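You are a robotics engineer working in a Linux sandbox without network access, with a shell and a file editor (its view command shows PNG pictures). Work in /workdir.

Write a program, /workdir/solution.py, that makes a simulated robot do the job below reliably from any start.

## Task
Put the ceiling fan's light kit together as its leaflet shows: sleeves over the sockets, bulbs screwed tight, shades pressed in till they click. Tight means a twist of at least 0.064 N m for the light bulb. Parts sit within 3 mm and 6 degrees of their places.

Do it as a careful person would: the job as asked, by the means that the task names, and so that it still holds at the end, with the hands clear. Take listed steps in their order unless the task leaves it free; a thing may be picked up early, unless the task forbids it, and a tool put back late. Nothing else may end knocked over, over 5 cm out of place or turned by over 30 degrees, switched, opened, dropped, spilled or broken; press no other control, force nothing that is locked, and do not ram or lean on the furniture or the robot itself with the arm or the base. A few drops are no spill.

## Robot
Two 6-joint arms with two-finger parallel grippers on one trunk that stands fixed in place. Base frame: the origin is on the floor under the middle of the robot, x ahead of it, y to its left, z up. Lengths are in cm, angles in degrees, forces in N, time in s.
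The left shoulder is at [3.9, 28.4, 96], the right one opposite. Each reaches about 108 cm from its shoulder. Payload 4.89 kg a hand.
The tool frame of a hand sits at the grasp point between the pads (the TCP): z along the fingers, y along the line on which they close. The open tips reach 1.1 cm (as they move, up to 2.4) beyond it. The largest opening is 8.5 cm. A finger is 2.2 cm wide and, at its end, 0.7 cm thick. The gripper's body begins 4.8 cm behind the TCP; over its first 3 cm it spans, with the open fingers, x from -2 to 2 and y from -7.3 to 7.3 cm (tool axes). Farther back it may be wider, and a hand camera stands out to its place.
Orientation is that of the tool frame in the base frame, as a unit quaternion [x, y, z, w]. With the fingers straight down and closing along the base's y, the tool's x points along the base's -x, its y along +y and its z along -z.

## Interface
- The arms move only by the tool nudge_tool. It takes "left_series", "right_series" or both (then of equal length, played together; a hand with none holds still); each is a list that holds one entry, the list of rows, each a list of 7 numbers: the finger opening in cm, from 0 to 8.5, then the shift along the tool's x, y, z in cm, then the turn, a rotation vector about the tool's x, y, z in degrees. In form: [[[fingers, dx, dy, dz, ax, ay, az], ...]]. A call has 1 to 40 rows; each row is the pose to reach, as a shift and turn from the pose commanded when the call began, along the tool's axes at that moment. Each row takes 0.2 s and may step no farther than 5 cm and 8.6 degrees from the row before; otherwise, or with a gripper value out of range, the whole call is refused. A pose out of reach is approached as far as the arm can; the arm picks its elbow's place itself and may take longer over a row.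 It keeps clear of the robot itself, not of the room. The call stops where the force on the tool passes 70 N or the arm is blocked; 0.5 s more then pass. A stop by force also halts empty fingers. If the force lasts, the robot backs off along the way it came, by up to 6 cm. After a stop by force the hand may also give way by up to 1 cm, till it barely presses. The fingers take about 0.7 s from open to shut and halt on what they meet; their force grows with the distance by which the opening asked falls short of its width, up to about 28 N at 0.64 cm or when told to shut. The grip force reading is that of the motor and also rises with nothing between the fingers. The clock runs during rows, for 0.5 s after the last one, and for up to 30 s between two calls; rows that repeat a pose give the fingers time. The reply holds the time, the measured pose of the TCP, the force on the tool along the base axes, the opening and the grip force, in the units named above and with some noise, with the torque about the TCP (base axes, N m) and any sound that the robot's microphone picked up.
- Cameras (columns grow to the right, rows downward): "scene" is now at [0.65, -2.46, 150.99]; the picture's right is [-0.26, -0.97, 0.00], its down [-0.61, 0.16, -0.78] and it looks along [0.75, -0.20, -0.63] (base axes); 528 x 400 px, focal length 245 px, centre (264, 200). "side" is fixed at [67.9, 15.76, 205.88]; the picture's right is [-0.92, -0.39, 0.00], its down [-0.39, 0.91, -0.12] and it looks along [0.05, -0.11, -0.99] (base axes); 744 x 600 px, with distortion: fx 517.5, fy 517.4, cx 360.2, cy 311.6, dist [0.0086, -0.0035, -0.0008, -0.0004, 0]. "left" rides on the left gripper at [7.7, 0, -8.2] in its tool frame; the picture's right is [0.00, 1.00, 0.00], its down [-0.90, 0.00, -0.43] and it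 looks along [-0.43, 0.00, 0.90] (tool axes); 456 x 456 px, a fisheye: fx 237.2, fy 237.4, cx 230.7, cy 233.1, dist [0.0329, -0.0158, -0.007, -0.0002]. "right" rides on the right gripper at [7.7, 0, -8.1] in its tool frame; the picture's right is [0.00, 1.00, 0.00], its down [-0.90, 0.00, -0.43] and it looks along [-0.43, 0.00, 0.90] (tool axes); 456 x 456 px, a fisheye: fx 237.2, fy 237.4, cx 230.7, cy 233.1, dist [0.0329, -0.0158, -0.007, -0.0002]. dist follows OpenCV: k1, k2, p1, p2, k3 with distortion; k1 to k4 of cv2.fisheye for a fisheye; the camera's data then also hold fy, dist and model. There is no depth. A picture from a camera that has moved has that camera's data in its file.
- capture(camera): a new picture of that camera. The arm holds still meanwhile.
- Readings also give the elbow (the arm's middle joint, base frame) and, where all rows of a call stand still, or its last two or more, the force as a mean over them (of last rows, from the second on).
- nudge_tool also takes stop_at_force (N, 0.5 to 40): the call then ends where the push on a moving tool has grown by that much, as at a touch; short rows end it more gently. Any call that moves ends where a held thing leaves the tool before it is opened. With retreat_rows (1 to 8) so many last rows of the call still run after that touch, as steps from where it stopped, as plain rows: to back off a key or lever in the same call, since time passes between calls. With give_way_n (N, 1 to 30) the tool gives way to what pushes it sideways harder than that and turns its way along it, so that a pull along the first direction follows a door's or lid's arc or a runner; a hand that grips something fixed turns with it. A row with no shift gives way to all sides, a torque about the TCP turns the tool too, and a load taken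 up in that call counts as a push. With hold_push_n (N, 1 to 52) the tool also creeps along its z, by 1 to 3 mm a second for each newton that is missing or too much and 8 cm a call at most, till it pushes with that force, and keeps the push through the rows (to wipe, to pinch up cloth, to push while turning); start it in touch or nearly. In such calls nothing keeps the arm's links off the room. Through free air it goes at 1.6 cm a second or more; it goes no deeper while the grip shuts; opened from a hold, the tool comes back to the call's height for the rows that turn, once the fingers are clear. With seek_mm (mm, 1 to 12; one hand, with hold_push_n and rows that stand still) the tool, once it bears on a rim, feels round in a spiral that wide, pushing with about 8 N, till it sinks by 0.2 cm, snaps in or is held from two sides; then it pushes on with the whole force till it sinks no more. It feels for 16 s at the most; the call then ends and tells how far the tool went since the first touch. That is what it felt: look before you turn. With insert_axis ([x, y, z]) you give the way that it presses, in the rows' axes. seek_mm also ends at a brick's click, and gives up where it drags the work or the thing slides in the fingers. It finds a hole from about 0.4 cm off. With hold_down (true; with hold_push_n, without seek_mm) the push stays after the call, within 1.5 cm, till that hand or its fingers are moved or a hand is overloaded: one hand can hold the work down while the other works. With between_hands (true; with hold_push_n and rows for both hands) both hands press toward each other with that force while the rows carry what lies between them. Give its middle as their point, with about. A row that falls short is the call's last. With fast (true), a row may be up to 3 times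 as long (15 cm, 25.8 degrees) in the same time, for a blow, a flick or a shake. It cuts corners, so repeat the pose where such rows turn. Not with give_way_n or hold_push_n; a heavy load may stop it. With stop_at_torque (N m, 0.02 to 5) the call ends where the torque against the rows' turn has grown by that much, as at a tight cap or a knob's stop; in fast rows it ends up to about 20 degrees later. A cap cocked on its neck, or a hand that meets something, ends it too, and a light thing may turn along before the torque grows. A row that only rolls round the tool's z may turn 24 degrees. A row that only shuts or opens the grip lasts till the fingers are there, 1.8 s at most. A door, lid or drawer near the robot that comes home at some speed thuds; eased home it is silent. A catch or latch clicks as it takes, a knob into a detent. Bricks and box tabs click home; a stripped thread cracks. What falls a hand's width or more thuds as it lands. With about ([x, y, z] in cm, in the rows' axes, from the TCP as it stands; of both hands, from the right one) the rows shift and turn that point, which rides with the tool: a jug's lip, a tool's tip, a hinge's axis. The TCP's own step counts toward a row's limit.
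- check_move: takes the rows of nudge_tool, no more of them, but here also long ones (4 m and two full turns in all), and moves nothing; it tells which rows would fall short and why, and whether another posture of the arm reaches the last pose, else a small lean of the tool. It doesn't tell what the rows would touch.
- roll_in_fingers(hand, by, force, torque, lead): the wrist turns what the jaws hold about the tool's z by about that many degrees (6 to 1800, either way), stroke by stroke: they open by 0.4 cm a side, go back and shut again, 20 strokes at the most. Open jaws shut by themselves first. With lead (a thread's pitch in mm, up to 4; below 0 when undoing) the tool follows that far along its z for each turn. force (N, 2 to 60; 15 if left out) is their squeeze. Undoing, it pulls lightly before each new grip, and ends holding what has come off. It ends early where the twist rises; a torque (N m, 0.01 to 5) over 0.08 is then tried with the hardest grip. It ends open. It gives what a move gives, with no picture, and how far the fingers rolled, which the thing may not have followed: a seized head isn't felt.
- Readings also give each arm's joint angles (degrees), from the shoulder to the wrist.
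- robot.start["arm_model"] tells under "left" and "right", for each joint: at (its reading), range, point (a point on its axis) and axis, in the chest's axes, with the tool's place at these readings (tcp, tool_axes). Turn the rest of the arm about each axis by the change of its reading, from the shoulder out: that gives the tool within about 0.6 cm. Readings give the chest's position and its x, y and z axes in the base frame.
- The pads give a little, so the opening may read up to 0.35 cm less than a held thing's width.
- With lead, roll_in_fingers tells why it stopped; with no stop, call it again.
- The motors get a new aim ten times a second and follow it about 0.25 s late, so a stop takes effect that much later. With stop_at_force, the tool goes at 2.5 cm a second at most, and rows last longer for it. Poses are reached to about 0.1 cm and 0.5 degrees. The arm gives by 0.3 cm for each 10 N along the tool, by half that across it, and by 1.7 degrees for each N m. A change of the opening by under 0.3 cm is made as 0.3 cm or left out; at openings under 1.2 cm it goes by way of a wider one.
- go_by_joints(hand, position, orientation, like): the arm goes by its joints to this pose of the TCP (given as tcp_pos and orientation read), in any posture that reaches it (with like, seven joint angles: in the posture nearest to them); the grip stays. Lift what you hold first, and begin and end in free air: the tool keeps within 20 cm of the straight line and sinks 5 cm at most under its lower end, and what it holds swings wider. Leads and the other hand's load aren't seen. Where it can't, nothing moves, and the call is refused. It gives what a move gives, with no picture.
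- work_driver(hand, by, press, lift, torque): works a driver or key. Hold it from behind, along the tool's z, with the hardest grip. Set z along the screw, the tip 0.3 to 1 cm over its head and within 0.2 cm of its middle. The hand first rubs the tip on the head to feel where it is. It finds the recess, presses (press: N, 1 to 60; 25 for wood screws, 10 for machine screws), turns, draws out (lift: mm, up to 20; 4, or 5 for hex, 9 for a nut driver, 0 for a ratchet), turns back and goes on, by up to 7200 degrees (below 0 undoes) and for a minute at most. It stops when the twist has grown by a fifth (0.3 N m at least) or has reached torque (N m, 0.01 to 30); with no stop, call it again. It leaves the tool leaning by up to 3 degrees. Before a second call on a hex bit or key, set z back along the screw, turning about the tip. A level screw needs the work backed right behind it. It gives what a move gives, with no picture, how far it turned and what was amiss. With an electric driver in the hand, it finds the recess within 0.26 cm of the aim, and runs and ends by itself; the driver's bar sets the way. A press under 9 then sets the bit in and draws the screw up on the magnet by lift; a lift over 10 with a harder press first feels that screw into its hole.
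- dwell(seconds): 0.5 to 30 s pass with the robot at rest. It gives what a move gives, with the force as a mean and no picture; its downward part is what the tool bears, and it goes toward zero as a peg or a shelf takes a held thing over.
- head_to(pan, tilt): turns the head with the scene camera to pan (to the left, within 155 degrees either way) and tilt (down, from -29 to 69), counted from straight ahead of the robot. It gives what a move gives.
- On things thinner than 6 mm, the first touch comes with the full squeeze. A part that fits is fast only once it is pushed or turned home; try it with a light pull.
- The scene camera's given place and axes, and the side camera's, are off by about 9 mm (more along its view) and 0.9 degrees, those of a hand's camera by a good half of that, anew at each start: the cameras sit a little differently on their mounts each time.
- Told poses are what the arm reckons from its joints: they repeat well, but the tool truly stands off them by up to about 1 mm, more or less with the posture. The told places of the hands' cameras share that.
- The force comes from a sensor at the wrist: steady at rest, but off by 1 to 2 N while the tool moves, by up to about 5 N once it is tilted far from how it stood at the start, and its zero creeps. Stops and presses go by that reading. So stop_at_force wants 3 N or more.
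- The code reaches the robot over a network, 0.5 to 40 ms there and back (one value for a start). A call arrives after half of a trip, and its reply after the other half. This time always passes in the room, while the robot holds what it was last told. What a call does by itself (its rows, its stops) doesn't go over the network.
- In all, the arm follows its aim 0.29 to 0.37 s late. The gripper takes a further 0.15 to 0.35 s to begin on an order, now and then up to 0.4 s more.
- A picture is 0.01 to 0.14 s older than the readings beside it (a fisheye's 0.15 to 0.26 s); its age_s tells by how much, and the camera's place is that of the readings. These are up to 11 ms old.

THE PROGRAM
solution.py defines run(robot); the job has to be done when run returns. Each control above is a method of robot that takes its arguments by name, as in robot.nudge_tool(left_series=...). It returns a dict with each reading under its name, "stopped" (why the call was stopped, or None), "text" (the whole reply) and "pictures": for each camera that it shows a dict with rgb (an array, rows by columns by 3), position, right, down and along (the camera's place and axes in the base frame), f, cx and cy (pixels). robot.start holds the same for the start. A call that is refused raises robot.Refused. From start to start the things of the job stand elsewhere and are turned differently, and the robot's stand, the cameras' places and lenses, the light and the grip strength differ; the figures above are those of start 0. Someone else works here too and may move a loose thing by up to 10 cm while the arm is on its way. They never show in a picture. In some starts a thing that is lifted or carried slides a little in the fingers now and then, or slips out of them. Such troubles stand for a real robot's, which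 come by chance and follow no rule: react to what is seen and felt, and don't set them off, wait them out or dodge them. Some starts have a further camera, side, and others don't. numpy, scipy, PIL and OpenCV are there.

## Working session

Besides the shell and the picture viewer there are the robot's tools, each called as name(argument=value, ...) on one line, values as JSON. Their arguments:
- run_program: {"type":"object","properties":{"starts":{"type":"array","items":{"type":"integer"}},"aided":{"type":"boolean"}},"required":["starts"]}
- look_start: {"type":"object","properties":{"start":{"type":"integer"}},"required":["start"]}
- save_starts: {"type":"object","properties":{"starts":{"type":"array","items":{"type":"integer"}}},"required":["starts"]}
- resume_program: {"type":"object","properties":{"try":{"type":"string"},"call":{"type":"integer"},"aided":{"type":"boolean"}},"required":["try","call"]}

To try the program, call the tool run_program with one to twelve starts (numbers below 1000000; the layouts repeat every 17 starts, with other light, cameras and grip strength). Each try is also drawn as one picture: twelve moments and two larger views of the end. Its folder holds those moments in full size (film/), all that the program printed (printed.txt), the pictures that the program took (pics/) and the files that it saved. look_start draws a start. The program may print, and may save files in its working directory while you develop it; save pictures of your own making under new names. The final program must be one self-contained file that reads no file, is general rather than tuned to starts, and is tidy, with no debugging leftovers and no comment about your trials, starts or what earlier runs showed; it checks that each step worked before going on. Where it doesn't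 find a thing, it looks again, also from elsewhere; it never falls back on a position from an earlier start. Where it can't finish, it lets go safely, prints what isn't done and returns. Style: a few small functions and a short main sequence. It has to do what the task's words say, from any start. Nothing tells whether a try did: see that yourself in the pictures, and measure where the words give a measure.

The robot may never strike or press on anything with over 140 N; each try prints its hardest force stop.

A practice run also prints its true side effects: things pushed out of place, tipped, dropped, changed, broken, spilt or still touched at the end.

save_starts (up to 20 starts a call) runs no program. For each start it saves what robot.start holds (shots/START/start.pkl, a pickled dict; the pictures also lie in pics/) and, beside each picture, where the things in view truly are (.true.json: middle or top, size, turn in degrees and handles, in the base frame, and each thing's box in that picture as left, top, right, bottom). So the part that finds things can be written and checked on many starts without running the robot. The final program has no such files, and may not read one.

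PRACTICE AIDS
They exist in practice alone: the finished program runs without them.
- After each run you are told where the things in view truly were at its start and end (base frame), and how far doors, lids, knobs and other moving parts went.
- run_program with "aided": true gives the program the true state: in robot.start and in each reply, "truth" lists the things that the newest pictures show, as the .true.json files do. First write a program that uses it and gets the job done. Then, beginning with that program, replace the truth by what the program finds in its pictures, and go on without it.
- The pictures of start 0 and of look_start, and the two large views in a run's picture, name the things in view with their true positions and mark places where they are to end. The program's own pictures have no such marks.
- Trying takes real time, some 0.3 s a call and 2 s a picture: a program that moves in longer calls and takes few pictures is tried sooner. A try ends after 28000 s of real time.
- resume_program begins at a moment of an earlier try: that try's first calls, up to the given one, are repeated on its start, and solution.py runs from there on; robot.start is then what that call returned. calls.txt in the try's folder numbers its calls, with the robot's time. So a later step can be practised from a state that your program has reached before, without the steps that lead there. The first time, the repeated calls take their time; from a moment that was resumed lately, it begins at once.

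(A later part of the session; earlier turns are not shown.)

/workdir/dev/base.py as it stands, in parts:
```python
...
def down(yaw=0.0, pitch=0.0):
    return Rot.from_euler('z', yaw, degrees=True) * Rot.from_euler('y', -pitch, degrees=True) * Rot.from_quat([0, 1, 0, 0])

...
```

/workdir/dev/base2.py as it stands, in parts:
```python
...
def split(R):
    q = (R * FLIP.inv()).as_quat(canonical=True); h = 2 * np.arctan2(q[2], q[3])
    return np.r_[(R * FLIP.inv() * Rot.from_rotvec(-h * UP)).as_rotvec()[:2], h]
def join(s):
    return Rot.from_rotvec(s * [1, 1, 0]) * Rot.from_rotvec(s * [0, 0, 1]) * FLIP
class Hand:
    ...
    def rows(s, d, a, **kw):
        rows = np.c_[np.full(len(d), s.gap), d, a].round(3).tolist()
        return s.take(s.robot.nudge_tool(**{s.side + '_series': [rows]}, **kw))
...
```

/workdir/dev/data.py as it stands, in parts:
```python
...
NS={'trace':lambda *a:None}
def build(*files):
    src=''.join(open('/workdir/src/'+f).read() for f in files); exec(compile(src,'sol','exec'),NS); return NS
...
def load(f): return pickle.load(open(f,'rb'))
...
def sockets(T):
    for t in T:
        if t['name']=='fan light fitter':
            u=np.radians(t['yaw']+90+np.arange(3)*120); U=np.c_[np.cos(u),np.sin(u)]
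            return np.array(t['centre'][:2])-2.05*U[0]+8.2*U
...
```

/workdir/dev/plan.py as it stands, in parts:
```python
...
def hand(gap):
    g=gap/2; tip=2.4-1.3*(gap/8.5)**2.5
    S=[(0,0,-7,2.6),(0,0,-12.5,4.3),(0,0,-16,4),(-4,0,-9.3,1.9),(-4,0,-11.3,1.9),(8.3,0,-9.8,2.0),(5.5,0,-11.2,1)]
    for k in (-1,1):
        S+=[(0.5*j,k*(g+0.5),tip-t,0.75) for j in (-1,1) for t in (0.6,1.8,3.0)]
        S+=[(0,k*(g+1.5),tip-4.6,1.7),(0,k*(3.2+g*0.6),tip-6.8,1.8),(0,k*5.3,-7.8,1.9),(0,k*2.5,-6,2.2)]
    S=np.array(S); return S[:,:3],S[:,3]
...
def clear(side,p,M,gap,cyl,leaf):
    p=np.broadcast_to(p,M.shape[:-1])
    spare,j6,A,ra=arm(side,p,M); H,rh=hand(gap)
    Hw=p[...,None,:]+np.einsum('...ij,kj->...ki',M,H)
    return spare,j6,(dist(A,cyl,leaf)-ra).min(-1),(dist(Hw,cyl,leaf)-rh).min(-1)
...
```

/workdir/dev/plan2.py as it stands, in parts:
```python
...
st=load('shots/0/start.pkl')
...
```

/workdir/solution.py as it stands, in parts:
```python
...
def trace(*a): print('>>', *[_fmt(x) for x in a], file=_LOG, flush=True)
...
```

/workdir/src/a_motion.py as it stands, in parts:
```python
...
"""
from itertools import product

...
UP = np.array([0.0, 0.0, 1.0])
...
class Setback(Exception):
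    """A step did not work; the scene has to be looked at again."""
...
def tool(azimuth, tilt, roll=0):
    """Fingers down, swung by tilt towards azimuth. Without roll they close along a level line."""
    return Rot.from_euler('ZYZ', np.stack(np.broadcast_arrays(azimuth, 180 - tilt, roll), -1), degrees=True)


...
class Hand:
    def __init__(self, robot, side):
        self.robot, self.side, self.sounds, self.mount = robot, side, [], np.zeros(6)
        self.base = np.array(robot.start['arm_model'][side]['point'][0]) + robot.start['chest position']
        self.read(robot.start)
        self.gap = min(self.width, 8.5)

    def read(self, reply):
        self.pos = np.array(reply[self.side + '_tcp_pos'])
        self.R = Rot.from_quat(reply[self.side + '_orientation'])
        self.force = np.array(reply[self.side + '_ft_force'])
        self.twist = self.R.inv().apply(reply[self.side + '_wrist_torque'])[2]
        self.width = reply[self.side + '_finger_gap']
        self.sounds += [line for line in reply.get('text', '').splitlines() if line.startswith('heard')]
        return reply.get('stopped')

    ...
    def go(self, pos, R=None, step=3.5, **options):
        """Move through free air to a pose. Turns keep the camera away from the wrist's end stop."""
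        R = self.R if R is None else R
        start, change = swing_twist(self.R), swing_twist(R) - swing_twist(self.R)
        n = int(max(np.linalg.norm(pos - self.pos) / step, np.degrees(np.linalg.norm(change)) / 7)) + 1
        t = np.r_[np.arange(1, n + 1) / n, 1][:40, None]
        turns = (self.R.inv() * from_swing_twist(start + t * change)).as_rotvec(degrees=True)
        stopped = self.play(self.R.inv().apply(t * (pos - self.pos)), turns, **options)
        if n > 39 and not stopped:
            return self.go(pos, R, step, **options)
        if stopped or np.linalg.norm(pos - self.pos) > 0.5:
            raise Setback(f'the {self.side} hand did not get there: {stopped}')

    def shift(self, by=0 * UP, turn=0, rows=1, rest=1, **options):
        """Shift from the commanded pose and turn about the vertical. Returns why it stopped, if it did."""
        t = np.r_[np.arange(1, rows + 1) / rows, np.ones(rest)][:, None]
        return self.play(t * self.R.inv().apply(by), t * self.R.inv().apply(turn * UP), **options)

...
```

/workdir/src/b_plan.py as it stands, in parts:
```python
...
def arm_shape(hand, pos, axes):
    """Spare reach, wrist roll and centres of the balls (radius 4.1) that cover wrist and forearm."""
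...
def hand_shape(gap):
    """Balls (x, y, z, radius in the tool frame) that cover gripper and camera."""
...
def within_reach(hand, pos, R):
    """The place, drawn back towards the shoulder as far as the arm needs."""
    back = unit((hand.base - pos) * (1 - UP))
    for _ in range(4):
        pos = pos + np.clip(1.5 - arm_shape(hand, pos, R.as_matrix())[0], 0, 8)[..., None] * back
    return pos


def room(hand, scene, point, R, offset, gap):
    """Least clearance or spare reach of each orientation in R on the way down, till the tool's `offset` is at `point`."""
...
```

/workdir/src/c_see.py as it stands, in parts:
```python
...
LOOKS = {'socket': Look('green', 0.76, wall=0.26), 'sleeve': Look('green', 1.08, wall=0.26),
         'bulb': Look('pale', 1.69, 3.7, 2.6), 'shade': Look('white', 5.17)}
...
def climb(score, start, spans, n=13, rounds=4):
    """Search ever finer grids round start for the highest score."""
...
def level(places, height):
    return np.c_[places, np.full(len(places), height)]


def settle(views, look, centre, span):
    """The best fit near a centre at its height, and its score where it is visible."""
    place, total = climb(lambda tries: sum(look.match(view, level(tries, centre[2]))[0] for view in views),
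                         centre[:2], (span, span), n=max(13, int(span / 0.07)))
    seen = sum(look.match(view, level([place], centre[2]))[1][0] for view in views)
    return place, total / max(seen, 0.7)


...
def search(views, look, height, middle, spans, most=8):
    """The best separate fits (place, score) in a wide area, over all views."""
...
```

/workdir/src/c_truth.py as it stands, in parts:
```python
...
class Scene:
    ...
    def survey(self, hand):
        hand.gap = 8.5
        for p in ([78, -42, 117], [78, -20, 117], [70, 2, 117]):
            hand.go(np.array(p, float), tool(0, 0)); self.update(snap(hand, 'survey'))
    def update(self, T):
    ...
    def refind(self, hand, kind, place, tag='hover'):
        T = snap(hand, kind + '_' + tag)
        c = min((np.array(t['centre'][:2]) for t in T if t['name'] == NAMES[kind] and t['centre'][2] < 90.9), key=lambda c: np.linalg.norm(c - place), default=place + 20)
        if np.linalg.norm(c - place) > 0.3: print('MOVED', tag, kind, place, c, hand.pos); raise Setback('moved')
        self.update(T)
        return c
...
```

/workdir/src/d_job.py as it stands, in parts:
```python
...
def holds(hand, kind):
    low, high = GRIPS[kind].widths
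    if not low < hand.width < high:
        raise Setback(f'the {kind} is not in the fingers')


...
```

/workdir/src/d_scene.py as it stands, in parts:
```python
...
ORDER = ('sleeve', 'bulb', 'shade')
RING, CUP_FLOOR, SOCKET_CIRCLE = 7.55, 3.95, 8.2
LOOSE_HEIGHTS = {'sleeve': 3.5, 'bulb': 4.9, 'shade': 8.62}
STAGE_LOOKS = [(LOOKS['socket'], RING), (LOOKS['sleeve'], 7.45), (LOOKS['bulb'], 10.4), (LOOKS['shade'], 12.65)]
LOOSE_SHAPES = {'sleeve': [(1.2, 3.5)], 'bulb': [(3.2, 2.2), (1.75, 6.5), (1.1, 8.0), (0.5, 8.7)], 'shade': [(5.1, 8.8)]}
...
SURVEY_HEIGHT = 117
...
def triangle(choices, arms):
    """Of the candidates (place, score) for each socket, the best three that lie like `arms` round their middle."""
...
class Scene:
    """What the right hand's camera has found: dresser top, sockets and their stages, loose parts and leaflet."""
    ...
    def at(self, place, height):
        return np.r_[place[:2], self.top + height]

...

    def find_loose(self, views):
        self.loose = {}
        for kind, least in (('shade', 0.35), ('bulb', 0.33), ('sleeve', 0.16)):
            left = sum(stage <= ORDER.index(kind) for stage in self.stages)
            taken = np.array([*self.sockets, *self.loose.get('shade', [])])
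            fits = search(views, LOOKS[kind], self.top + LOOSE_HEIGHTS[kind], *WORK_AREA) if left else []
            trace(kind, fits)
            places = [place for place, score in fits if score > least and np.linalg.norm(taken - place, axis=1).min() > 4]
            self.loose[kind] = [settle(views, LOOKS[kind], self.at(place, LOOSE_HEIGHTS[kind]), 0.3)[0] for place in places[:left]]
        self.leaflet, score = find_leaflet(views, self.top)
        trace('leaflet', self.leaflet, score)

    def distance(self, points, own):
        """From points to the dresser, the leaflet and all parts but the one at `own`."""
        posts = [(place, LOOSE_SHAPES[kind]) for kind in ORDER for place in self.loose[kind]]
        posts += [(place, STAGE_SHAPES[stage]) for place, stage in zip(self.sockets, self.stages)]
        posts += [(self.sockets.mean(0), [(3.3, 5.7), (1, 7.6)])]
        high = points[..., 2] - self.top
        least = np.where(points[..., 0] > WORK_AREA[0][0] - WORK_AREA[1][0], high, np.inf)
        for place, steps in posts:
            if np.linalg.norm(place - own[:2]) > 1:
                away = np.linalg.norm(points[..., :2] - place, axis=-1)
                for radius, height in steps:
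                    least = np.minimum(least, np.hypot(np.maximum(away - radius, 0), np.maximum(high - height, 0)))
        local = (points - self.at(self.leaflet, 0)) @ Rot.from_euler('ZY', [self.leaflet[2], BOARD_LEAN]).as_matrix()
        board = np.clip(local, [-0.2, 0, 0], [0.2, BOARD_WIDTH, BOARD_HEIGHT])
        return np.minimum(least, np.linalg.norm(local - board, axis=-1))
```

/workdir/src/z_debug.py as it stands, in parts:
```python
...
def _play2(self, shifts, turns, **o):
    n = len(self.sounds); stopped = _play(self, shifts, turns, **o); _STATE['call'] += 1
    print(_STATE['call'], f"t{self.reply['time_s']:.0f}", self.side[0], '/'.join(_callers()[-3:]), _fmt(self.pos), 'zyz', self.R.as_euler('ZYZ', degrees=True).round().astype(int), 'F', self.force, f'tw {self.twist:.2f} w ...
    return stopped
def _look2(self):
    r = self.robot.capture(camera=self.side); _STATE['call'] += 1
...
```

```bash
cd /workdir; python3 - <<'EOF'
s=open('src/d_scene.py').read()
s=s.replace("""    def find_loose(self, views):""","""    def survey(self, socket, stage):
        \"\"\"Find everything anew, and whether the socket has reached the stage.\"\"\"
        views, hub = self.sweep(), self.sockets.mean(0)
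        self.stages[socket] = stage - 1
        fits = {s: search(views, STAGE_LOOKS[s][0], self.top + STAGE_LOOKS[s][1], hub, (21, 21)) for s in {stage, *self.stages}}
        choices = [fits[s] + fits[stage] * (k == socket) for k, s in enumerate(self.stages)]
        score, _, places = triangle(choices, (self.sockets - hub) @ [1, 1j])
        trace('survey', score, places)
        if score < 0.5:
            raise Setback('the fitter is not to be seen')
        self.sockets = places
        look, height = STAGE_LOOKS[stage]
        score = max(settle(views, look, self.at(places[socket], height + rise), 0.6)[1] for rise in (0, 0.4, 0.8, 1.2))
        trace('stage', stage, score)
        if score > 0.3:
            self.stages[socket] = stage
        self.find_loose(views)

    def find_loose(self, views):""")
s=s.replace("""    def distance(self, points, own):""","""    def refind(self, view, kind, place, span=1.5, least=0.4):
        \"\"\"The exact place of a loose part, or None if it is not there.\"\"\"
        found, score = settle([view], LOOKS[kind], self.at(place, LOOSE_HEIGHTS[kind]), span)
        trace('refind', kind, place, found - place, score)
        return found if score > least else None

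    def refind_fitter(self, view):
        \"\"\"Follow the fitter, which slides a little when it is worked on.\"\"\"
        hub = self.sockets.mean(0)
        arms = (self.sockets - hub) @ [1, 1j]

        def places(poses):
            turned = arms[:, None] * np.exp(1j * poses[:, 2] / SOCKET_CIRCLE)
            return hub + poses[:, :2] + np.stack([turned.real, turned.imag], -1)

        def match(poses):
            looks = [STAGE_LOOKS[stage] for stage in self.stages]
            return np.sum([look.match(view, level(tries, self.top + height)) for (look, height), tries in zip(looks, places(poses))], 0)

        pose, total = climb(lambda poses: match(poses)[0], np.zeros(3), (1.2, 1.2, 1.5), n=17)
        trace('fitter', pose, total, match(pose[None])[1][0])
        if total < 0.55:
            raise Setback('the fitter is not where it was')
        self.sockets = places(pose[None])[:, 0]

    def on_socket(self, view, socket, rise=0, span=0.4):
        \"\"\"The exact place of the part that was last put on the socket.\"\"\"
        look, height = STAGE_LOOKS[self.stages[socket]]
        place, score = settle([view], look, self.at(self.sockets[socket], height + rise), span)
        trace('on socket', self.stages[socket], place - self.sockets[socket], score)
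        if score < 0.35:
            raise Setback('it does not sit on its socket')
        return place

    def distance(self, points, own):""")
open('src/d_scene.py','w').write(s)

s=open('src/a_motion.py').read()
s=s.replace("""        self.gap = min(self.width, 8.5)
""","""        self.gap, self.load = min(self.width, 8.5), None
""")
s=s.replace("""        if n > 39 and not stopped:
""","""        if 'left the tool' in stopped and not self.load or n > 39 and not stopped:
""").replace("return reply.get('stopped')","return reply.get('stopped') or ''")
s=s.replace("t = np.r_[np.arange(1, n + 1) / n, 1][:40, None]","t = np.r_[np.arange(1, n + 1) / n, 1, 1][:40, None]")
open('src/a_motion.py','w').write(s)
EOF
cat > src/e_job.py <<'EOF'


# ---------------------------------------------------------------- choosing how to hold things

class Grip(NamedTuple):
    foot: float             # height of the loose part's foot
    height: float           # the point this far over the foot is held ...
    offset: tuple           # ... here in the tool frame
    roll: float
    tilts: range
    opening: float
    squeeze: float
    widths: tuple           # what the fingers read while they hold it
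    carry: float            # height of the TCP on the way
    entry: float            # height of the foot just before it meets the socket
    seat: float             # height of the foot once it is in
    engaged: float          # below this height it can't be anywhere but in


GRIPS = {
    'sleeve': Grip(0.0, 2.8, (0, 0, 1.3), 0, range(0, 51, 5), 4.0, 1.7, (2.05, 2.6), 16, 8.8, 3.95, 6.6),
    'bulb': Grip(0.8, 4.1, (0, 0, 0.8), 0, range(0, 41, 5), 5.0, 2.6, (2.9, 3.7), 21, 8.8, 6.9, 7.35),
    'shade': Grip(0.0, 8.5, (0, 3.82, 2.48), 90, range(33, 34), 3.0, 0.0, (0.25, 1.3), 25, 7.0, 4.15, 4.65),
}
FINGERTIP_GRIPS = dict(GRIPS, sleeve=GRIPS['sleeve']._replace(offset=(0, 0, 1.9)))
AZIMUTHS = np.arange(-80, 111, 2.5)


def rooms(hand, scene, grip, place, foot, tilt):
    return room(hand, scene, scene.at(place, foot + grip.height), tool(AZIMUTHS, tilt, grip.roll), grip.offset, grip.opening)


def widest(good):
    """The middle and the width of the widest run of good azimuths."""
    runs = [run[1:] for run in np.split(np.r_[0, AZIMUTHS], np.flatnonzero(~good) + 1)]
    run = max(runs, key=len)
    return (run.mean(), np.ptp(run)) if len(run) else (0, 0)


def roomiest(scores):
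    return widest(scores > scores.max() - 0.05)[0]


def best_tilt(tilts, score):
    """The best score and its tilt; of equally good ones the most upright."""
    return max(((score(tilt), tilt) for tilt in tilts), key=lambda pair: pair[0] - 0.004 * pair[1])


def stroke_range(hand, scene, socket, tilt):
    """The azimuth where a stroke on the bulb begins, and how far it may go."""
    scores = rooms(hand, scene, GRIPS['bulb'], scene.sockets[socket], 6.3, tilt)
    middle, width = widest(scores > 0.7)
    sweep = min(width, 120)
    return (middle + sweep / 2, sweep) if sweep else (roomiest(scores), 0)


def choose(hand, scene, kind, socket):
    """The nearest loose part that can be taken and put on with one tilt: (room, tilt, place)."""
    grip, plans = GRIPS[kind], []
    at_socket = {tilt: rooms(hand, scene, grip, scene.sockets[socket], grip.seat, tilt).max() for tilt in grip.tilts}
    if kind == 'bulb':
        at_socket = {tilt: min(at_socket[tilt], stroke_range(hand, scene, socket, tilt)[1] / 40) for tilt in grip.tilts}
    for place in sorted(scene.loose[kind], key=lambda place: np.linalg.norm(place - hand.base[:2])):
        score = lambda tilt: min(rooms(hand, scene, grip, place, grip.foot, tilt).max(), at_socket[tilt])
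        plans.append((*best_tilt(grip.tilts, score), place))
    if not plans:
        raise Setback(f'no loose {kind} is to be seen')
    return max(plans, key=lambda plan: min(plan[0], 0.8))


# ---------------------------------------------------------------- taking and setting down

class Load(NamedTuple):
    kind: str
    grip: Grip
    place: np.ndarray       # where it was taken from
    R: Rot


def hover(hand, scene, pos, R, height):
    """Rise to the height over the dresser, then go over pos."""
    if hand.pos[2] < scene.top + height - 0.5:
        hand.go(within_reach(hand, scene.at(hand.pos, height), hand.R))
    hand.go(within_reach(hand, scene.at(pos, height), R), R)


def tcp_for(scene, grip, place, foot, R):
    return scene.at(place, foot + grip.height) - R.apply(grip.offset)


def check_hold(hand):
    low, high = hand.load.grip.widths
    if not low < hand.width < high:
        kind, hand.load = hand.load.kind, None
        raise Setback(f'the {kind} is not in the fingers')


def let_go(hand, opening):
    hand.load = None
    hand.grip(opening)
    hand.go(hand.pos - 4 * hand.R.apply(UP), step=1.5)


def take(hand, scene, kind, grip, place, R):
    """Take a loose part. It is looked at from above and once more just before the fingers go round it."""
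    hand.gap, known = grip.opening, place
    for _ in range(2):
        hover(hand, scene, tcp_for(scene, grip, place, 0, R), R, grip.carry)
        found = scene.refind(hand.look(), kind, place)
        if found is None:
            raise Setback(f'the {kind} is not where it was')
        place = found if hand is scene.hand else place
        pos = tcp_for(scene, grip, place, grip.foot, R)
        hand.go(pos + (-4 * R.apply(UP) if kind == 'shade' else 3 * UP), R, step=1.5)
        if hand is not scene.hand or scene.refind(hand.look(), kind, place, 0.3, 0.3) is not None:
            break
    hand.go(pos, R, step=0.5, stop_at_force=5)
    hand.grip(grip.squeeze)
    hand.load = Load(kind, grip, place, R)
    check_hold(hand)
    scene.loose[kind] = [other for other in scene.loose[kind] if other is not known]
    hand.go(pos + 3 * UP, R, step=1)
    check_hold(hand)


def foot_height(hand, scene, sag):
    grip = hand.load.grip
    return (hand.pos + hand.R.apply(grip.offset))[2] - grip.height - sag - scene.top


def lower(hand, scene, seat, sag=0, seek=4):
    """Lower the load till it bears, and feel for the hole if that is above its seat. Returns the foot's height."""
    way = foot_height(hand, scene, sag) - seat + 0.8
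    hand.shift(-way * UP, rows=min(int(way / 0.2) + 1, 39), stop_at_force=3)
    if seek and foot_height(hand, scene, sag) > seat + 0.25:
        hand.shift(hold_push_n=4, seek_mm=seek, insert_axis=hand.R.inv().apply(-UP).tolist())
    check_hold(hand)
    trace('lowered', foot_height(hand, scene, sag), seat, hand.reply['stopped'])
    return foot_height(hand, scene, sag)


def set_down(hand, scene, place):
    """Stand the load on the dresser (a bulb: in its holder)."""
    kind, grip, _, R = hand.load
    pos = tcp_for(scene, grip, place, grip.foot + 2.5, R)
    hover(hand, scene, pos, R, grip.carry)
    hand.go(pos, R, step=1.5)
    lower(hand, scene, grip.foot, seek=6 * (kind == 'bulb'))
    let_go(hand, grip.opening)
    scene.loose[kind].append(place)


def park(hand):
    hand.go(np.array([45, hand.base[1], SURVEY_HEIGHT + 2]), tool(0, 0))


def back_off(hand, scene):
    """Put back what the hand holds and draw it clear of the parts and the leaflet."""
    if hand.load:
        set_down(hand, scene, hand.load.place)
    elif hand.pos[2] < scene.top + 15:
        let_go(hand, min(hand.width + 1.5, 8.5))
    hover(hand, scene, hand.pos - [0, 12, 0] * np.array(hand.pos[1] > scene.leaflet[1] - 15), hand.R, max(16, hand.pos[2] - scene.top))
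    hover(hand, scene, hand.pos, hand.R, SURVEY_HEIGHT - scene.top)


def hand_over(left, right, scene, kind, place):
    """The left hand sets a part that the right one can't reach on a free spot where it can."""
    grip, others = FINGERTIP_GRIPS[kind], [*scene.sockets, *sum(scene.loose.values(), [])]
    best, tilt = best_tilt(np.arange(min(grip.tilts), max(grip.tilts) + 1, 2.5), lambda t: rooms(left, scene, grip, place, 0, t).max())
    R = tool([roomiest(rooms(left, scene, grip, place, 0, tilt))], tilt, grip.roll)
    scene.loose[kind] = [other for other in scene.loose[kind] if other is not place]

    def worth(spot):
        free = scene.distance(scene.at(spot, 4)[None], np.zeros(2))[0] - LOOSE_SHAPES[kind][0][0] - 1.5
        takes = max(rooms(right, scene, GRIPS[kind], spot, 0, t).max() for t in GRIPS[kind].tilts[::2])
        return min(free, takes, room(left, scene, scene.at(spot, grip.height), R, grip.offset, grip.opening)[0])

    spot = max((place + t * (other - place) for t in (0.15, 0.25, 0.35, 0.5) for other in others), key=worth)
    trace('hand over', best, tilt, spot, worth(spot))
    scene.loose[kind].append(place)
    back_off(right, scene)
    park(right)
    try:
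        for height in (SURVEY_HEIGHT - scene.top, grip.carry):
            hover(left, scene, tcp_for(scene, grip, spot, 0, R[0]), R[0], height)
        take(left, scene, kind, grip, place, R[0])
        set_down(left, scene, spot)
    finally:
        back_off(left, scene)
        park(left)
    hover(right, scene, scene.sockets.mean(0), right.R, SURVEY_HEIGHT - scene.top)


# ---------------------------------------------------------------- putting parts on

PITCH, TIGHT, FREE_TURNS = 0.25, 0.14, 900


def shade_sag(hand, view):
    """How far the shade has slid down in the fingers."""
    grip = hand.load.grip
    rim = hand.pos + hand.R.apply(grip.offset) + (LOOSE_HEIGHTS['shade'] - grip.height) * UP
    found, score = climb(lambda tries: LOOKS['shade'].match(view, tries)[0], rim - 0.6 * UP, (0.05, 0.05, 1.0))
    trace('sag', found - rim, score)
    return (rim - found)[2] if score > 0.25 else 0


def put_on(hand, scene, socket, tilt):
    """Bring the load over the socket, lower it in and let go. A bulb gets its first turn before that."""
    kind, grip = hand.load[:2]
    start, sweep = stroke_range(hand, scene, socket, tilt)
    azimuth = start if kind == 'bulb' else roomiest(rooms(hand, scene, grip, scene.sockets[socket], grip.seat, tilt))
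    R = tool(azimuth, tilt, grip.roll)
    for seek in (4, 7, 10):
        hover(hand, scene, tcp_for(scene, grip, scene.sockets[socket], 0, R), R, grip.carry)
        check_hold(hand)
        view = hand.look()
        scene.refind_fitter(view)
        sag = shade_sag(hand, view) if kind == 'shade' else 0
        pos = tcp_for(scene, grip, scene.sockets[socket], grip.entry + sag, R)
        hand.go(pos + (hand.pos - pos)[2] * 0.7 * UP, R)
        hand.go(pos, R, step=0.5, stop_at_force=6)
        if grip.seat - 0.5 < lower(hand, scene, grip.seat, sag, seek) < grip.engaged:
            break
    else:
        raise Setback(f'the {kind} does not go in')
    if kind == 'bulb':
        stroke(hand, sweep, 8)
    let_go(hand, grip.opening)
    scene.stages[socket] += 1


def look_down_at(hand, scene, socket, grip, R):
    hover(hand, scene, tcp_for(scene, grip, scene.sockets[socket], 0, R), R, grip.carry)
    return hand.look()


def check_sleeve(hand, scene, socket):
    view = look_down_at(hand, scene, socket, GRIPS['bulb'], hand.R)
    scene.refind_fitter(view)
    scene.on_socket(view, socket)


def stroke(hand, sweep, step):
    """Turn the bulb in. Returns whether that met resistance."""
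    return hand.shift(-PITCH * sweep / 360 * UP, -sweep, int(sweep / step) + 1, about=list(GRIPS['bulb'].offset), stop_at_torque=0.08)


def creep(hand, slack):
    """Turn on in small steps till the twist says tight."""
    for _ in range(12):
        hand.shift(turn=-1.5, about=list(GRIPS['bulb'].offset))
        if slack - hand.twist > TIGHT:
            return True
    return False


def screw_bulb(hand, scene, socket):
    """Stroke by stroke. The bulb counts as tight when a fresh grip meets the full twist again."""
    grip = GRIPS['bulb']
    _, tilt = best_tilt(grip.tilts, lambda t: min(stroke_range(hand, scene, socket, t)[1], 100) / 60)
    start, sweep = stroke_range(hand, scene, socket, tilt)
    R, hand.gap, turned, tight = tool(start, tilt), grip.opening, sweep, False
    place = scene.on_socket(look_down_at(hand, scene, socket, grip, R), socket, rise=0.65, span=0.8)
    trace('screw', tilt, start, sweep)
    hand.go(tcp_for(scene, grip, place, grip.seat + 4, R), R)
    hand.go(tcp_for(scene, grip, place, grip.seat - 0.1, R), R, step=0.5, stop_at_force=6)
    while turned < 1700 and sweep:
        hand.grip(grip.squeeze)
        if not grip.widths[0] < hand.width < grip.widths[1]:
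            raise Setback('the bulb is not between the fingers')
        slack = hand.twist
        if tight and creep(hand, slack):
            scene.sockets[socket] = scene.sockets[socket]
            trace('TIGHT', turned, slack - hand.twist)
            return let_go(hand, grip.opening)
        done = (R * hand.R.inv()).as_rotvec(degrees=True)[2]
        way, step = (sweep - done, 8) if turned + sweep < FREE_TURNS else (min(sweep - done, 75), 2)
        tight = stroke(hand, max(way, 2), step) and creep(hand, slack)
        done = (R * hand.R.inv()).as_rotvec(degrees=True)[2]
        turned += max(done, 5)
        hand.grip(grip.opening)
        hand.shift(turn=done, rows=int(abs(done) / 8) + 1, about=list(grip.offset))
    raise Setback('the bulb does not get tight')


def press(hand):
    """Press down till the shade snaps. Returns that, and the push along the closing line that it met."""
    hand.shift(rest=2)
    zero, floor = hand.force, hand.pos[2] - 2.2
    hand.sounds.clear()
    hand.shift(-1.5 * UP, rows=10, stop_at_force=4)
    while True:
        snapped, push = any('snap' in sound for sound in hand.sounds), hand.force - zero
        aside = push @ hand.R.apply([0, 1, 0])
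        if snapped or push[2] > 46 or abs(aside) > 7 or hand.pos[2] < floor:
            return snapped, aside
        hand.shift(-0.25 * UP)


def click_shade(hand, scene, socket):
    """The open fingers press on two opposite points of the rim, so that the push goes straight down."""
    rim, tip = scene.at(scene.sockets[socket], 12.85), (1.1, 0, 1.1)
    scores = {tilt: room(hand, scene, rim, tool(AZIMUTHS, tilt), tip, 8.5) for tilt in (20, 25, 30, 35)}
    _, tilt = best_tilt(scores, lambda tilt: scores[tilt].max())
    R, trim = tool(roomiest(scores[tilt]), tilt), 0
    hover(hand, scene, hand.pos, hand.R, 21)
    hand.gap = 8.5
    for _ in range(4):
        hover(hand, scene, rim - R.apply(tip), R, 21)
        place = scene.on_socket(hand.look(), socket, rise=0.1, span=0.8)
        hand.go(scene.at(place, 13.7) - R.apply(np.add(tip, [0, -trim, 0])), R, step=1.5)
        snapped, aside = press(hand)
        trace('pressed', snapped, aside, trim)
        hand.shift(2.5 * UP, rows=6)
        if snapped:
            return
        trim += np.clip(0.02 * aside, -0.12, 0.12)
    raise Setback('the shade does not click')


FASTEN = {'sleeve': check_sleeve, 'bulb': screw_bulb, 'shade': click_shade}


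def fetch_and_put_on(left, right, scene, kind, socket):
    best, tilt, place = choose(right, scene, kind, socket)
    trace('chosen', kind, socket, best, tilt, place)
    if best < 0.2 and kind != 'bulb' and place[1] > 0:
        hand_over(left, right, scene, kind, place)
        best, tilt, place = choose(right, scene, kind, socket)
    grip = GRIPS[kind]
    take(right, scene, kind, grip, place, tool(roomiest(rooms(right, scene, grip, place, grip.foot, tilt)), tilt, grip.roll))
    put_on(right, scene, socket, tilt)


def install(left, right, scene, kind, socket):
    """Get one part on one socket and fast. After a setback, look at everything again and go on from what is seen."""
    stage = ORDER.index(kind) + 1
    for attempt in range(6):
        try:
            if attempt:
                back_off(right, scene)
                scene.survey(socket, stage)
            if scene.stages[socket] < stage:
                fetch_and_put_on(left, right, scene, kind, socket)
            return FASTEN[kind](right, scene, socket)
        except Setback as why:
            print(f'{kind} {socket + 1}: {why}')
    raise Setback(f'{kind} {socket + 1} failed again and again')


def run(robot):
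    left, right = Hand(robot, 'left'), Hand(robot, 'right')
    park(left)
    scene = Scene(right)
    for kind, socket in product(ORDER, range(3)):
        install(left, right, scene, kind, socket)
    back_off(right, scene)
    park(right)
    print('Done.')
EOF
sed -i 's/^from itertools import product$/from itertools import product\nfrom typing import NamedTuple/' src/a_motion.py
rm src/c_truth.py.bak 2>/dev/null; mkdir -p old; mv src/c_truth.py src/d_job.py old/
cat > build.sh <<'EOF'
cd /workdir; cat src/{a_motion,b_plan,c_see,d_scene,e_job,z_debug}.py "$@" > solution.py; python3 -m pyflakes solution.py 2>/dev/null; python3 -m py_compile solution.py
EOF
bash build.sh
cat > dev/dry.py <<'EOF'
"""kinematic dry run: perfect moves, no pictures; checks code paths, reach and clearance along all paths"""
import sys,time; sys.path.insert(0,'dev')
from plan2 import *
import plan2
globals().update(build('a_motion.py','b_plan.py','c_see.py','d_scene.py','e_job.py'))
class Robot:
    def __init__(s):
        s.start=st; s.p={k:np.array(st[k+'_tcp_pos']) for k in H}; s.R={k:Rot.from_quat(st[k+'_orientation']) for k in H}; s.worst={}; s.t=0; s.turned=0; s.w=8.5
    def nudge_tool(s,**k):
        side='left' if 'left_series' in k else 'right'; rows=np.array(k[side+'_series'][0]); assert len(rows)<=40
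        d=np.diff(np.vstack([np.zeros(7),rows]),axis=0); assert np.linalg.norm(d[:,1:4],axis=1).max()<=5
        Q=Rot.from_rotvec(np.vstack([np.zeros(3),rows[:,4:]]),degrees=True); assert np.degrees((Q[:-1].inv()*Q[1:]).magnitude()).max()<=8.6
        ab=np.array(k.get('about',[0,0,0.])); R=s.R[side]*Q[1:]; P=s.p[side]+s.R[side].apply(rows[:,1:4]+ab)-R.apply(ab); s.t+=len(rows)*.2+.5
        fn=[f.name for f in __import__('traceback').extract_stack()]; out={}; text=''; stopped=None; tw=0
        if 'lower' in fn: P=P+0.8*UP*np.linspace(0,1,len(P))[:,None]
        if 'press' in fn and 'stop_at_force' in k: text='heard: snap'; P[:,2]+=0.6
        if 'stroke' in fn: s.turned+=np.linalg.norm(rows[-1,4:]); stopped='torque' if s.turned>1050 else None
        if 'creep' in fn: tw=-0.2
        if 'take' in fn: s.turned=0
        h=s.hands[side]; sc=s.scene; spare,roll,arm=arm_shape(h,P,R.as_matrix()); b=hand_shape(rows[-1,0]); g=P[:,None]+np.einsum('nij,kj->nki',R.as_matrix(),b[:,:3])
        tag=side[0]+':'+'/'.join([f for f in fn if f not in('play','go','shift','nudge_tool','<module>','install','fetch_and_put_on','run')][-2:])
        if sc:
            pts=[*sc.sockets,*sum(sc.loose.values(),[])]; tipp=P[P[:,2].argmin()]+R[int(P[:,2].argmin())].apply([0,3.8*('shade' in s.kind and rows[-1,0]<5),1.5]); own=min(pts,key=lambda q:np.linalg.norm(q-tipp[:2]))
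            if np.linalg.norm(own-tipp[:2])>3.5: own=np.zeros(2)
            for name,v in (('spare',spare.min()),('roll',(170-abs(roll).max())/10),('arm',(sc.distance(arm,own)-4.1).min()),('hand',(sc.distance(g,own)-b[:,3]).min()),('wall',104.5-(g[...,0]+b[:,3]).max())):
                if v<0.25: s.worst[name+' '+tag]=min(s.worst.get(name+' '+tag,9),round(float(v),1))
        s.p[side],s.R[side]=P[-1],R[-1]
        w={1.7:2.3,2.6:3.4,0:0.5}.get(rows[-1,0],rows[-1,0])
        return {side+'_tcp_pos':P[-1],side+'_orientation':R[-1].as_quat(),side+'_ft_force':[0,0,0],side+'_wrist_torque':R[-1].apply([0,0,tw]),side+'_finger_gap':w,'text':text,'stopped':stopped}
Hand.look=lambda s:None
NS['shade_sag']=lambda *a:0
plan2.Scene=Scene
Scene.refind=lambda s,v,k,p,*a:p; Scene.refind_fitter=lambda s,v:None; Scene.on_socket=lambda s,v,k,**o:s.sockets[k]
_r=Hand.read
def rd(s,r): s.reply=r; return _r(s,r)
Hand.read=rd
for i in map(int,sys.argv[1:]) if sys.argv[1:] else range(17):
    rb=Robot(); left,right=Hand(rb,'left'),Hand(rb,'right'); rb.hands=dict(left=left,right=right); rb.scene=None; rb.kind=''
    log=[]; NS['trace']=lambda *a: log.append(a) if a[0] in('chosen','screw','hand over') else 0
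    park(left); sc=scene(i); sc.hand=right; sc.surveys=0; rb.scene=sc; t=time.time(); sc.sweep()
    R=tool(120,0); right.go(within_reach(right,sc.at(sc.sockets.mean(0),RING)-R.apply([4.3,0,11.4]),R),R)
    for kind,socket in product(ORDER,range(3)): rb.kind=kind; install(left,right,sc,kind,socket)
    back_off(right,sc); park(right)
    print(i,f'{rb.t:.0f}s cpu {time.time()-t:.0f}',' '.join(f'{a[3]:.1f}@{a[4]}' if a[0]=='chosen' else f'[{a[1]}:{a[2]:.0f},{a[3]:.0f}]' if a[0]=='screw' else str(a) for a in log),rb.worst)
EOF
python3 dev/dry.py
```

```text
0 713s cpu 7 1.3@0 1.3@0 -1.9@50 ('hand over', np.float64(0.39677163218458844), np.float64(37.5), array([94.8,  8.8]), np.float64(1.2999999999999998)) 1.3@0 [0:75,120] 1.3@0 [0:75,120] 1.3@5 [0:75,120] 1.3@33 1.3@33 1.3@33 {'hand l:take/hover': 0.2, 'hand l:set_down/hover': 0.2}
1 664s cpu 4 1.3@5 1.3@15 0.6@35 1.3@5 [5:72,110] 1.3@5 [0:75,120] 1.3@15 [0:75,120] 1.3@33 1.3@33 1.3@33 {'hand r:take': 0.2, 'hand r:take/grip': 0.2, 'spare r:put_on': -1.0, 'spare r:screw_bulb': 0.1}
2 674s cpu 4 1.3@10 1.3@10 1.3@20 1.3@10 [10:65,102] 1.3@0 [0:75,120] 1.3@0 [0:75,120] 1.3@33 1.3@33 1.3@33 {'spare r:put_on': -0.8}
3 671s cpu 4 1.3@10 1.3@15 1.3@35 1.3@15 [20:78,115] 1.3@0 [0:75,120] 1.3@10 [0:75,120] 1.3@33 1.3@33 1.3@33 {'spare r:put_on': -0.7}
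4 659s cpu 4 1.3@0 1.3@10 1.3@30 1.3@5 [0:75,120] 1.3@0 [0:75,120] 1.3@15 [0:75,120] 1.3@33 1.3@33 1.3@33 {'spare r:put_on': 0.2, 'spare r:screw_bulb': 0.2}
5 666s cpu 4 1.3@5 1.3@15 1.3@20 1.3@10 [10:70,110] 1.3@0 [0:75,120] 1.3@5 [0:75,120] 1.3@33 1.3@33 1.3@33 {'spare r:put_on': -0.9, 'spare r:screw_bulb': 0.2}
6 658s cpu 4 1.3@0 1.3@5 1.3@10 1.3@5 [0:75,120] 1.3@0 [0:75,120] 1.3@5 [0:75,120] 1.3@33 1.3@33 1.3@33 {'spare r:screw_bulb': 0.2}
7 664s cpu 4 1.3@15 1.3@10 0.7@20 1.3@15 [20:72,108] 1.3@10 [0:75,120] 1.3@25 [0:75,120] 1.3@33 1.3@33 1.3@33 {'spare r:put_on': -0.9}
8 660s cpu 4 1.3@0 1.3@10 1.3@25 1.3@0 [0:75,120] 1.3@0 [0:75,120] 1.3@15 [0:75,120] 1.3@33 1.3@33 1.3@33 {}
9 667s cpu 4 1.3@15 1.3@5 1.3@35 1.3@20 [25:70,108] 1.3@0 [0:75,120] 1.3@5 [0:75,120] 1.3@33 1.3@33 1.3@33 {'spare r:put_on': -0.8}
10 661s cpu 4 1.3@5 1.3@15 1.3@35 1.3@10 [10:76,120] 1.3@0 [0:75,120] 1.3@10 [0:75,120] 1.3@33 1.3@33 1.3@33 {'spare r:put_on': -0.8}
11 676s cpu 4 1.3@20 1.3@15 1.0@30 1.3@20 [30:70,105] 1.3@0 [0:75,120] 1.3@15 [0:75,120] 1.3@33 1.3@33 1.3@33 {'spare r:put_on': -0.7}
12 661s cpu 4 1.3@0 1.3@5 0.7@35 1.3@0 [0:75,120] 1.3@0 [0:75,120] 1.3@10 [0:75,120] 1.3@33 1.3@33 1.3@33 {}
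13 685s cpu 4 1.3@15 1.3@10 1.3@35 1.3@20 [25:65,102] 1.3@10 [15:82,120] 1.3@5 [0:75,120] 1.3@33 1.3@33 1.3@33 {'spare r:put_on': -0.9}
14 661s cpu 4 1.3@5 1.3@10 0.8@40 1.3@5 [5:79,120] 1.3@5 [0:75,120] 1.3@20 [0:75,120] 1.3@33 1.3@33 1.3@33 {'spare r:put_on': 0.0}
15 670s cpu 4 1.3@10 1.3@5 1.3@15 1.3@15 [20:72,115] 1.3@0 [0:75,120] 1.3@10 [0:75,120] 1.3@33 1.3@33 1.3@33 {'spare r:put_on': -0.7}
16 683s cpu 4 1.3@10 1.3@10 1.1@25 1.3@10 [15:75,120] 1.3@5 [5:80,112] 1.3@20 [0:75,120] 1.3@33 1.3@33 1.3@33 {'spare r:put_on': -0.9, 'spare r:screw_bulb': 0.2}
```

```bash
cd /workdir; python3 - <<'EOF'
s=open('src/e_job.py').read()
s=s.replace("hand.go(pos + (hand.pos - pos)[2] * 0.7 * UP, R)","hand.go(pos + 0.7 * (hand.pos - pos), R)")
s=s.replace("hand.go(tcp_for(scene, grip, place, grip.seat + 4, R), R)","hand.go(tcp_for(scene, grip, place, grip.seat + 3, R), R, step=2)")
s=s.replace("            scene.sockets[socket] = scene.sockets[socket]\n","")
open('src/e_job.py','w').write(s)
s=open('src/z_debug.py').read()
s=s.replace("(stopped or '')[:90]","(stopped or '').split(':',1)[-1][:110]")
s=s.replace("""    return stopped
def _look2""","""    T = [t for t in self.reply.get('truth') or [] if t['name'].split()[-1] in ORDER and np.hypot(*(t['centre'] - self.pos)[:2]) < (6.5 if 'shade' in t['name'] else 3)]
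    if T and self.pos[2] < 104: print('      ', *[f"{t['name'][-6:]} {t['centre']} {t.get('tilt')}" for t in T[-2:]], file=_LOG, flush=True)
    return stopped
def _look2""")
open('src/z_debug.py','w').write(s)
EOF
bash build.sh; python3 dev/dry.py 0 3 13 | cut -c1-400
```

```text
0 713s cpu 8 1.3@0 1.3@0 -1.9@50 ('hand over', np.float64(0.39677163218458844), np.float64(37.5), array([94.8,  8.8]), np.float64(1.2999999999999998)) 1.3@0 [0:75,120] 1.3@0 [0:75,120] 1.3@5 [0:75,120] 1.3@33 1.3@33 1.3@33 {'hand l:take/hover': 0.2, 'hand l:set_down/hover': 0.2}
3 671s cpu 4 1.3@10 1.3@15 1.3@35 1.3@15 [20:78,115] 1.3@0 [0:75,120] 1.3@10 [0:75,120] 1.3@33 1.3@33 1.3@33 {}
13 685s cpu 4 1.3@15 1.3@10 1.3@35 1.3@20 [25:65,102] 1.3@10 [15:82,120] 1.3@5 [0:75,120] 1.3@33 1.3@33 1.3@33 {}
```

run_program(starts=[17,4], aided=true)

```text
start 17: the program ran to its end; ended at 1076 s after 512 calls; force stops 0; side effects: none; picture: runs/025_start17/film.png
truly, at the start (base frame, cm): fan light fitter middle [81.9, -18.0, 89.6], turned -102.0 degrees; socket sleeve middle [71.0, 16.3, 87.5], turned -15.0 degrees; socket sleeve middle [69.5, 10.3, 87.5], turned -11.0 degrees; socket sleeve middle [100.6, 15.0, 87.5], turned -28.0 degrees; light bulb middle [71.6, 3.9, 90.5], turned -9.0 degrees; bell shade middle [74.9, -38.2, 90.2], turned 5.0 degrees; light bulb middle [78.0, 2.9, 90.5], turned -9.0 degrees; bell shade middle [94.4, -37.1, 90.2], turned -7.0 degrees; light bulb middle [84.4, 1.8, 90.5], turned -9.0 degrees; bell shade middle [74.6, -53.0, 90.2], turned -26.0 degrees; light kit leaflet middle [84.9, 38.7, 99.1], turned -90.0 degrees; bulb holder middle [78.0, 2.9, 86.9], turned -99.0 degrees
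truly, at the end (base frame, cm): fan light fitter middle [81.6, -18.5, 89.6], turned -104.0 degrees; socket sleeve middle [77.3, -10.2, 91.5], turned -16.0 degrees; socket sleeve middle [87.6, -20.0, 91.5], turned 54.0 degrees; socket sleeve middle [74.0, -23.9, 91.5], turned -91.0 degrees; light bulb middle [87.6, -20.0, 96.0], turned 73.0 degrees; bell shade middle [87.6, -20.0, 94.2], turned 58.0 degrees; light bulb middle [77.3, -10.2, 96.0], turned 76.0 degrees; bell shade middle [73.9, -24.0, 94.2], turned 5.0 degrees; light bulb middle [73.9, -24.0, 96.0], turned 38.0 degrees; bell shade middle [77.3, -10.2, 94.2], turned -40.0 degrees
truly, parts that move: hall chest first right drawer slides from 0 (shut) to 300 (open) mm: 0 at the start, 0 to 0 on the way, 0 at the end; hall chest first centre drawer slides from 0 (shut) to 300 (open) mm: 0 at the start, 0 to 0 on the way, 0 at the end; hall chest first left drawer slides from 0 (shut) to 300 (open) mm: 0 at the start, 0 to 0 on the way, 0 at the end; hall chest second centre drawer slides from 0 (shut) to 300 (open) mm: 0 at the start, 0 to 0 on the way, 0 at the end; hall chest second left drawer slides from 0 (shut) to 300 (open) mm: 0 at the start, 0 to 0 on the way, 0 at the end; hall chest second right drawer slides from 0 (shut) to 300 (open) mm: 0 at the start, 0 to 0 on the way, 0 at the end
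shade 2: the shade does not click
Done.

start 4: the program ran to its end; ended at 1096 s after 523 calls; force stops 0; side effects: none; picture: runs/025_start4/film.png
truly, at the start (base frame, cm): fan light fitter middle [83.4, -17.1, 89.6], turned -98.0 degrees; socket sleeve middle [71.2, 14.4, 87.5], turned 31.0 degrees; socket sleeve middle [80.1, 13.2, 87.5], turned 0.0 degrees; socket sleeve middle [98.1, 0.7, 87.5], turned -3.0 degrees; light bulb middle [73.5, 4.9, 90.5], turned 6.0 degrees; bell shade middle [76.9, -36.9, 90.2], turned -2.0 degrees; light bulb middle [80.0, 5.6, 90.5], turned 6.0 degrees; bell shade middle [92.9, -36.9, 90.2], turned -5.0 degrees; light bulb middle [86.5, 6.3, 90.5], turned 6.0 degrees; bell shade middle [81.5, -53.1, 90.2], turned -24.0 degrees
truly, at the end (base frame, cm): fan light fitter middle [83.7, -18.3, 89.6], turned -103.0 degrees; socket sleeve middle [89.7, -19.7, 91.5], turned 33.0 degrees; socket sleeve middle [79.4, -10.0, 91.5], turned -58.0 degrees; socket sleeve middle [76.2, -23.8, 91.5], turned -11.0 degrees; light bulb middle [89.7, -19.7, 96.0], turned 68.0 degrees; bell shade middle [89.7, -19.7, 94.2], turned 34.0 degrees; light bulb middle [79.4, -10.0, 96.0], turned 74.0 degrees; bell shade middle [76.1, -23.8, 94.2], turned 11.0 degrees; light bulb middle [76.1, -23.8, 96.0], turned 51.0 degrees; bell shade middle [79.4, -10.0, 94.2], turned -33.0 degrees
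truly, parts that move: hall chest first right drawer slides from 0 (shut) to 300 (open) mm: 0 at the start, 0 to 0 on the way, 0 at the end; hall chest first centre drawer slides from 0 (shut) to 300 (open) mm: 0 at the start, 0 to 0 on the way, 0 at the end; hall chest first left drawer slides from 0 (shut) to 300 (open) mm: 0 at the start, 0 to 0 on the way, 0 at the end; hall chest second centre drawer slides from 0 (shut) to 300 (open) mm: 0 at the start, 0 to 0 on the way, 0 at the end; hall chest second right drawer slides from 0 (shut) to 300 (open) mm: 0 at the start, 0 to 0 on the way, 0 at the end
shade 1: the shade does not click
shade 2: the shade is not where it was
Done.
```

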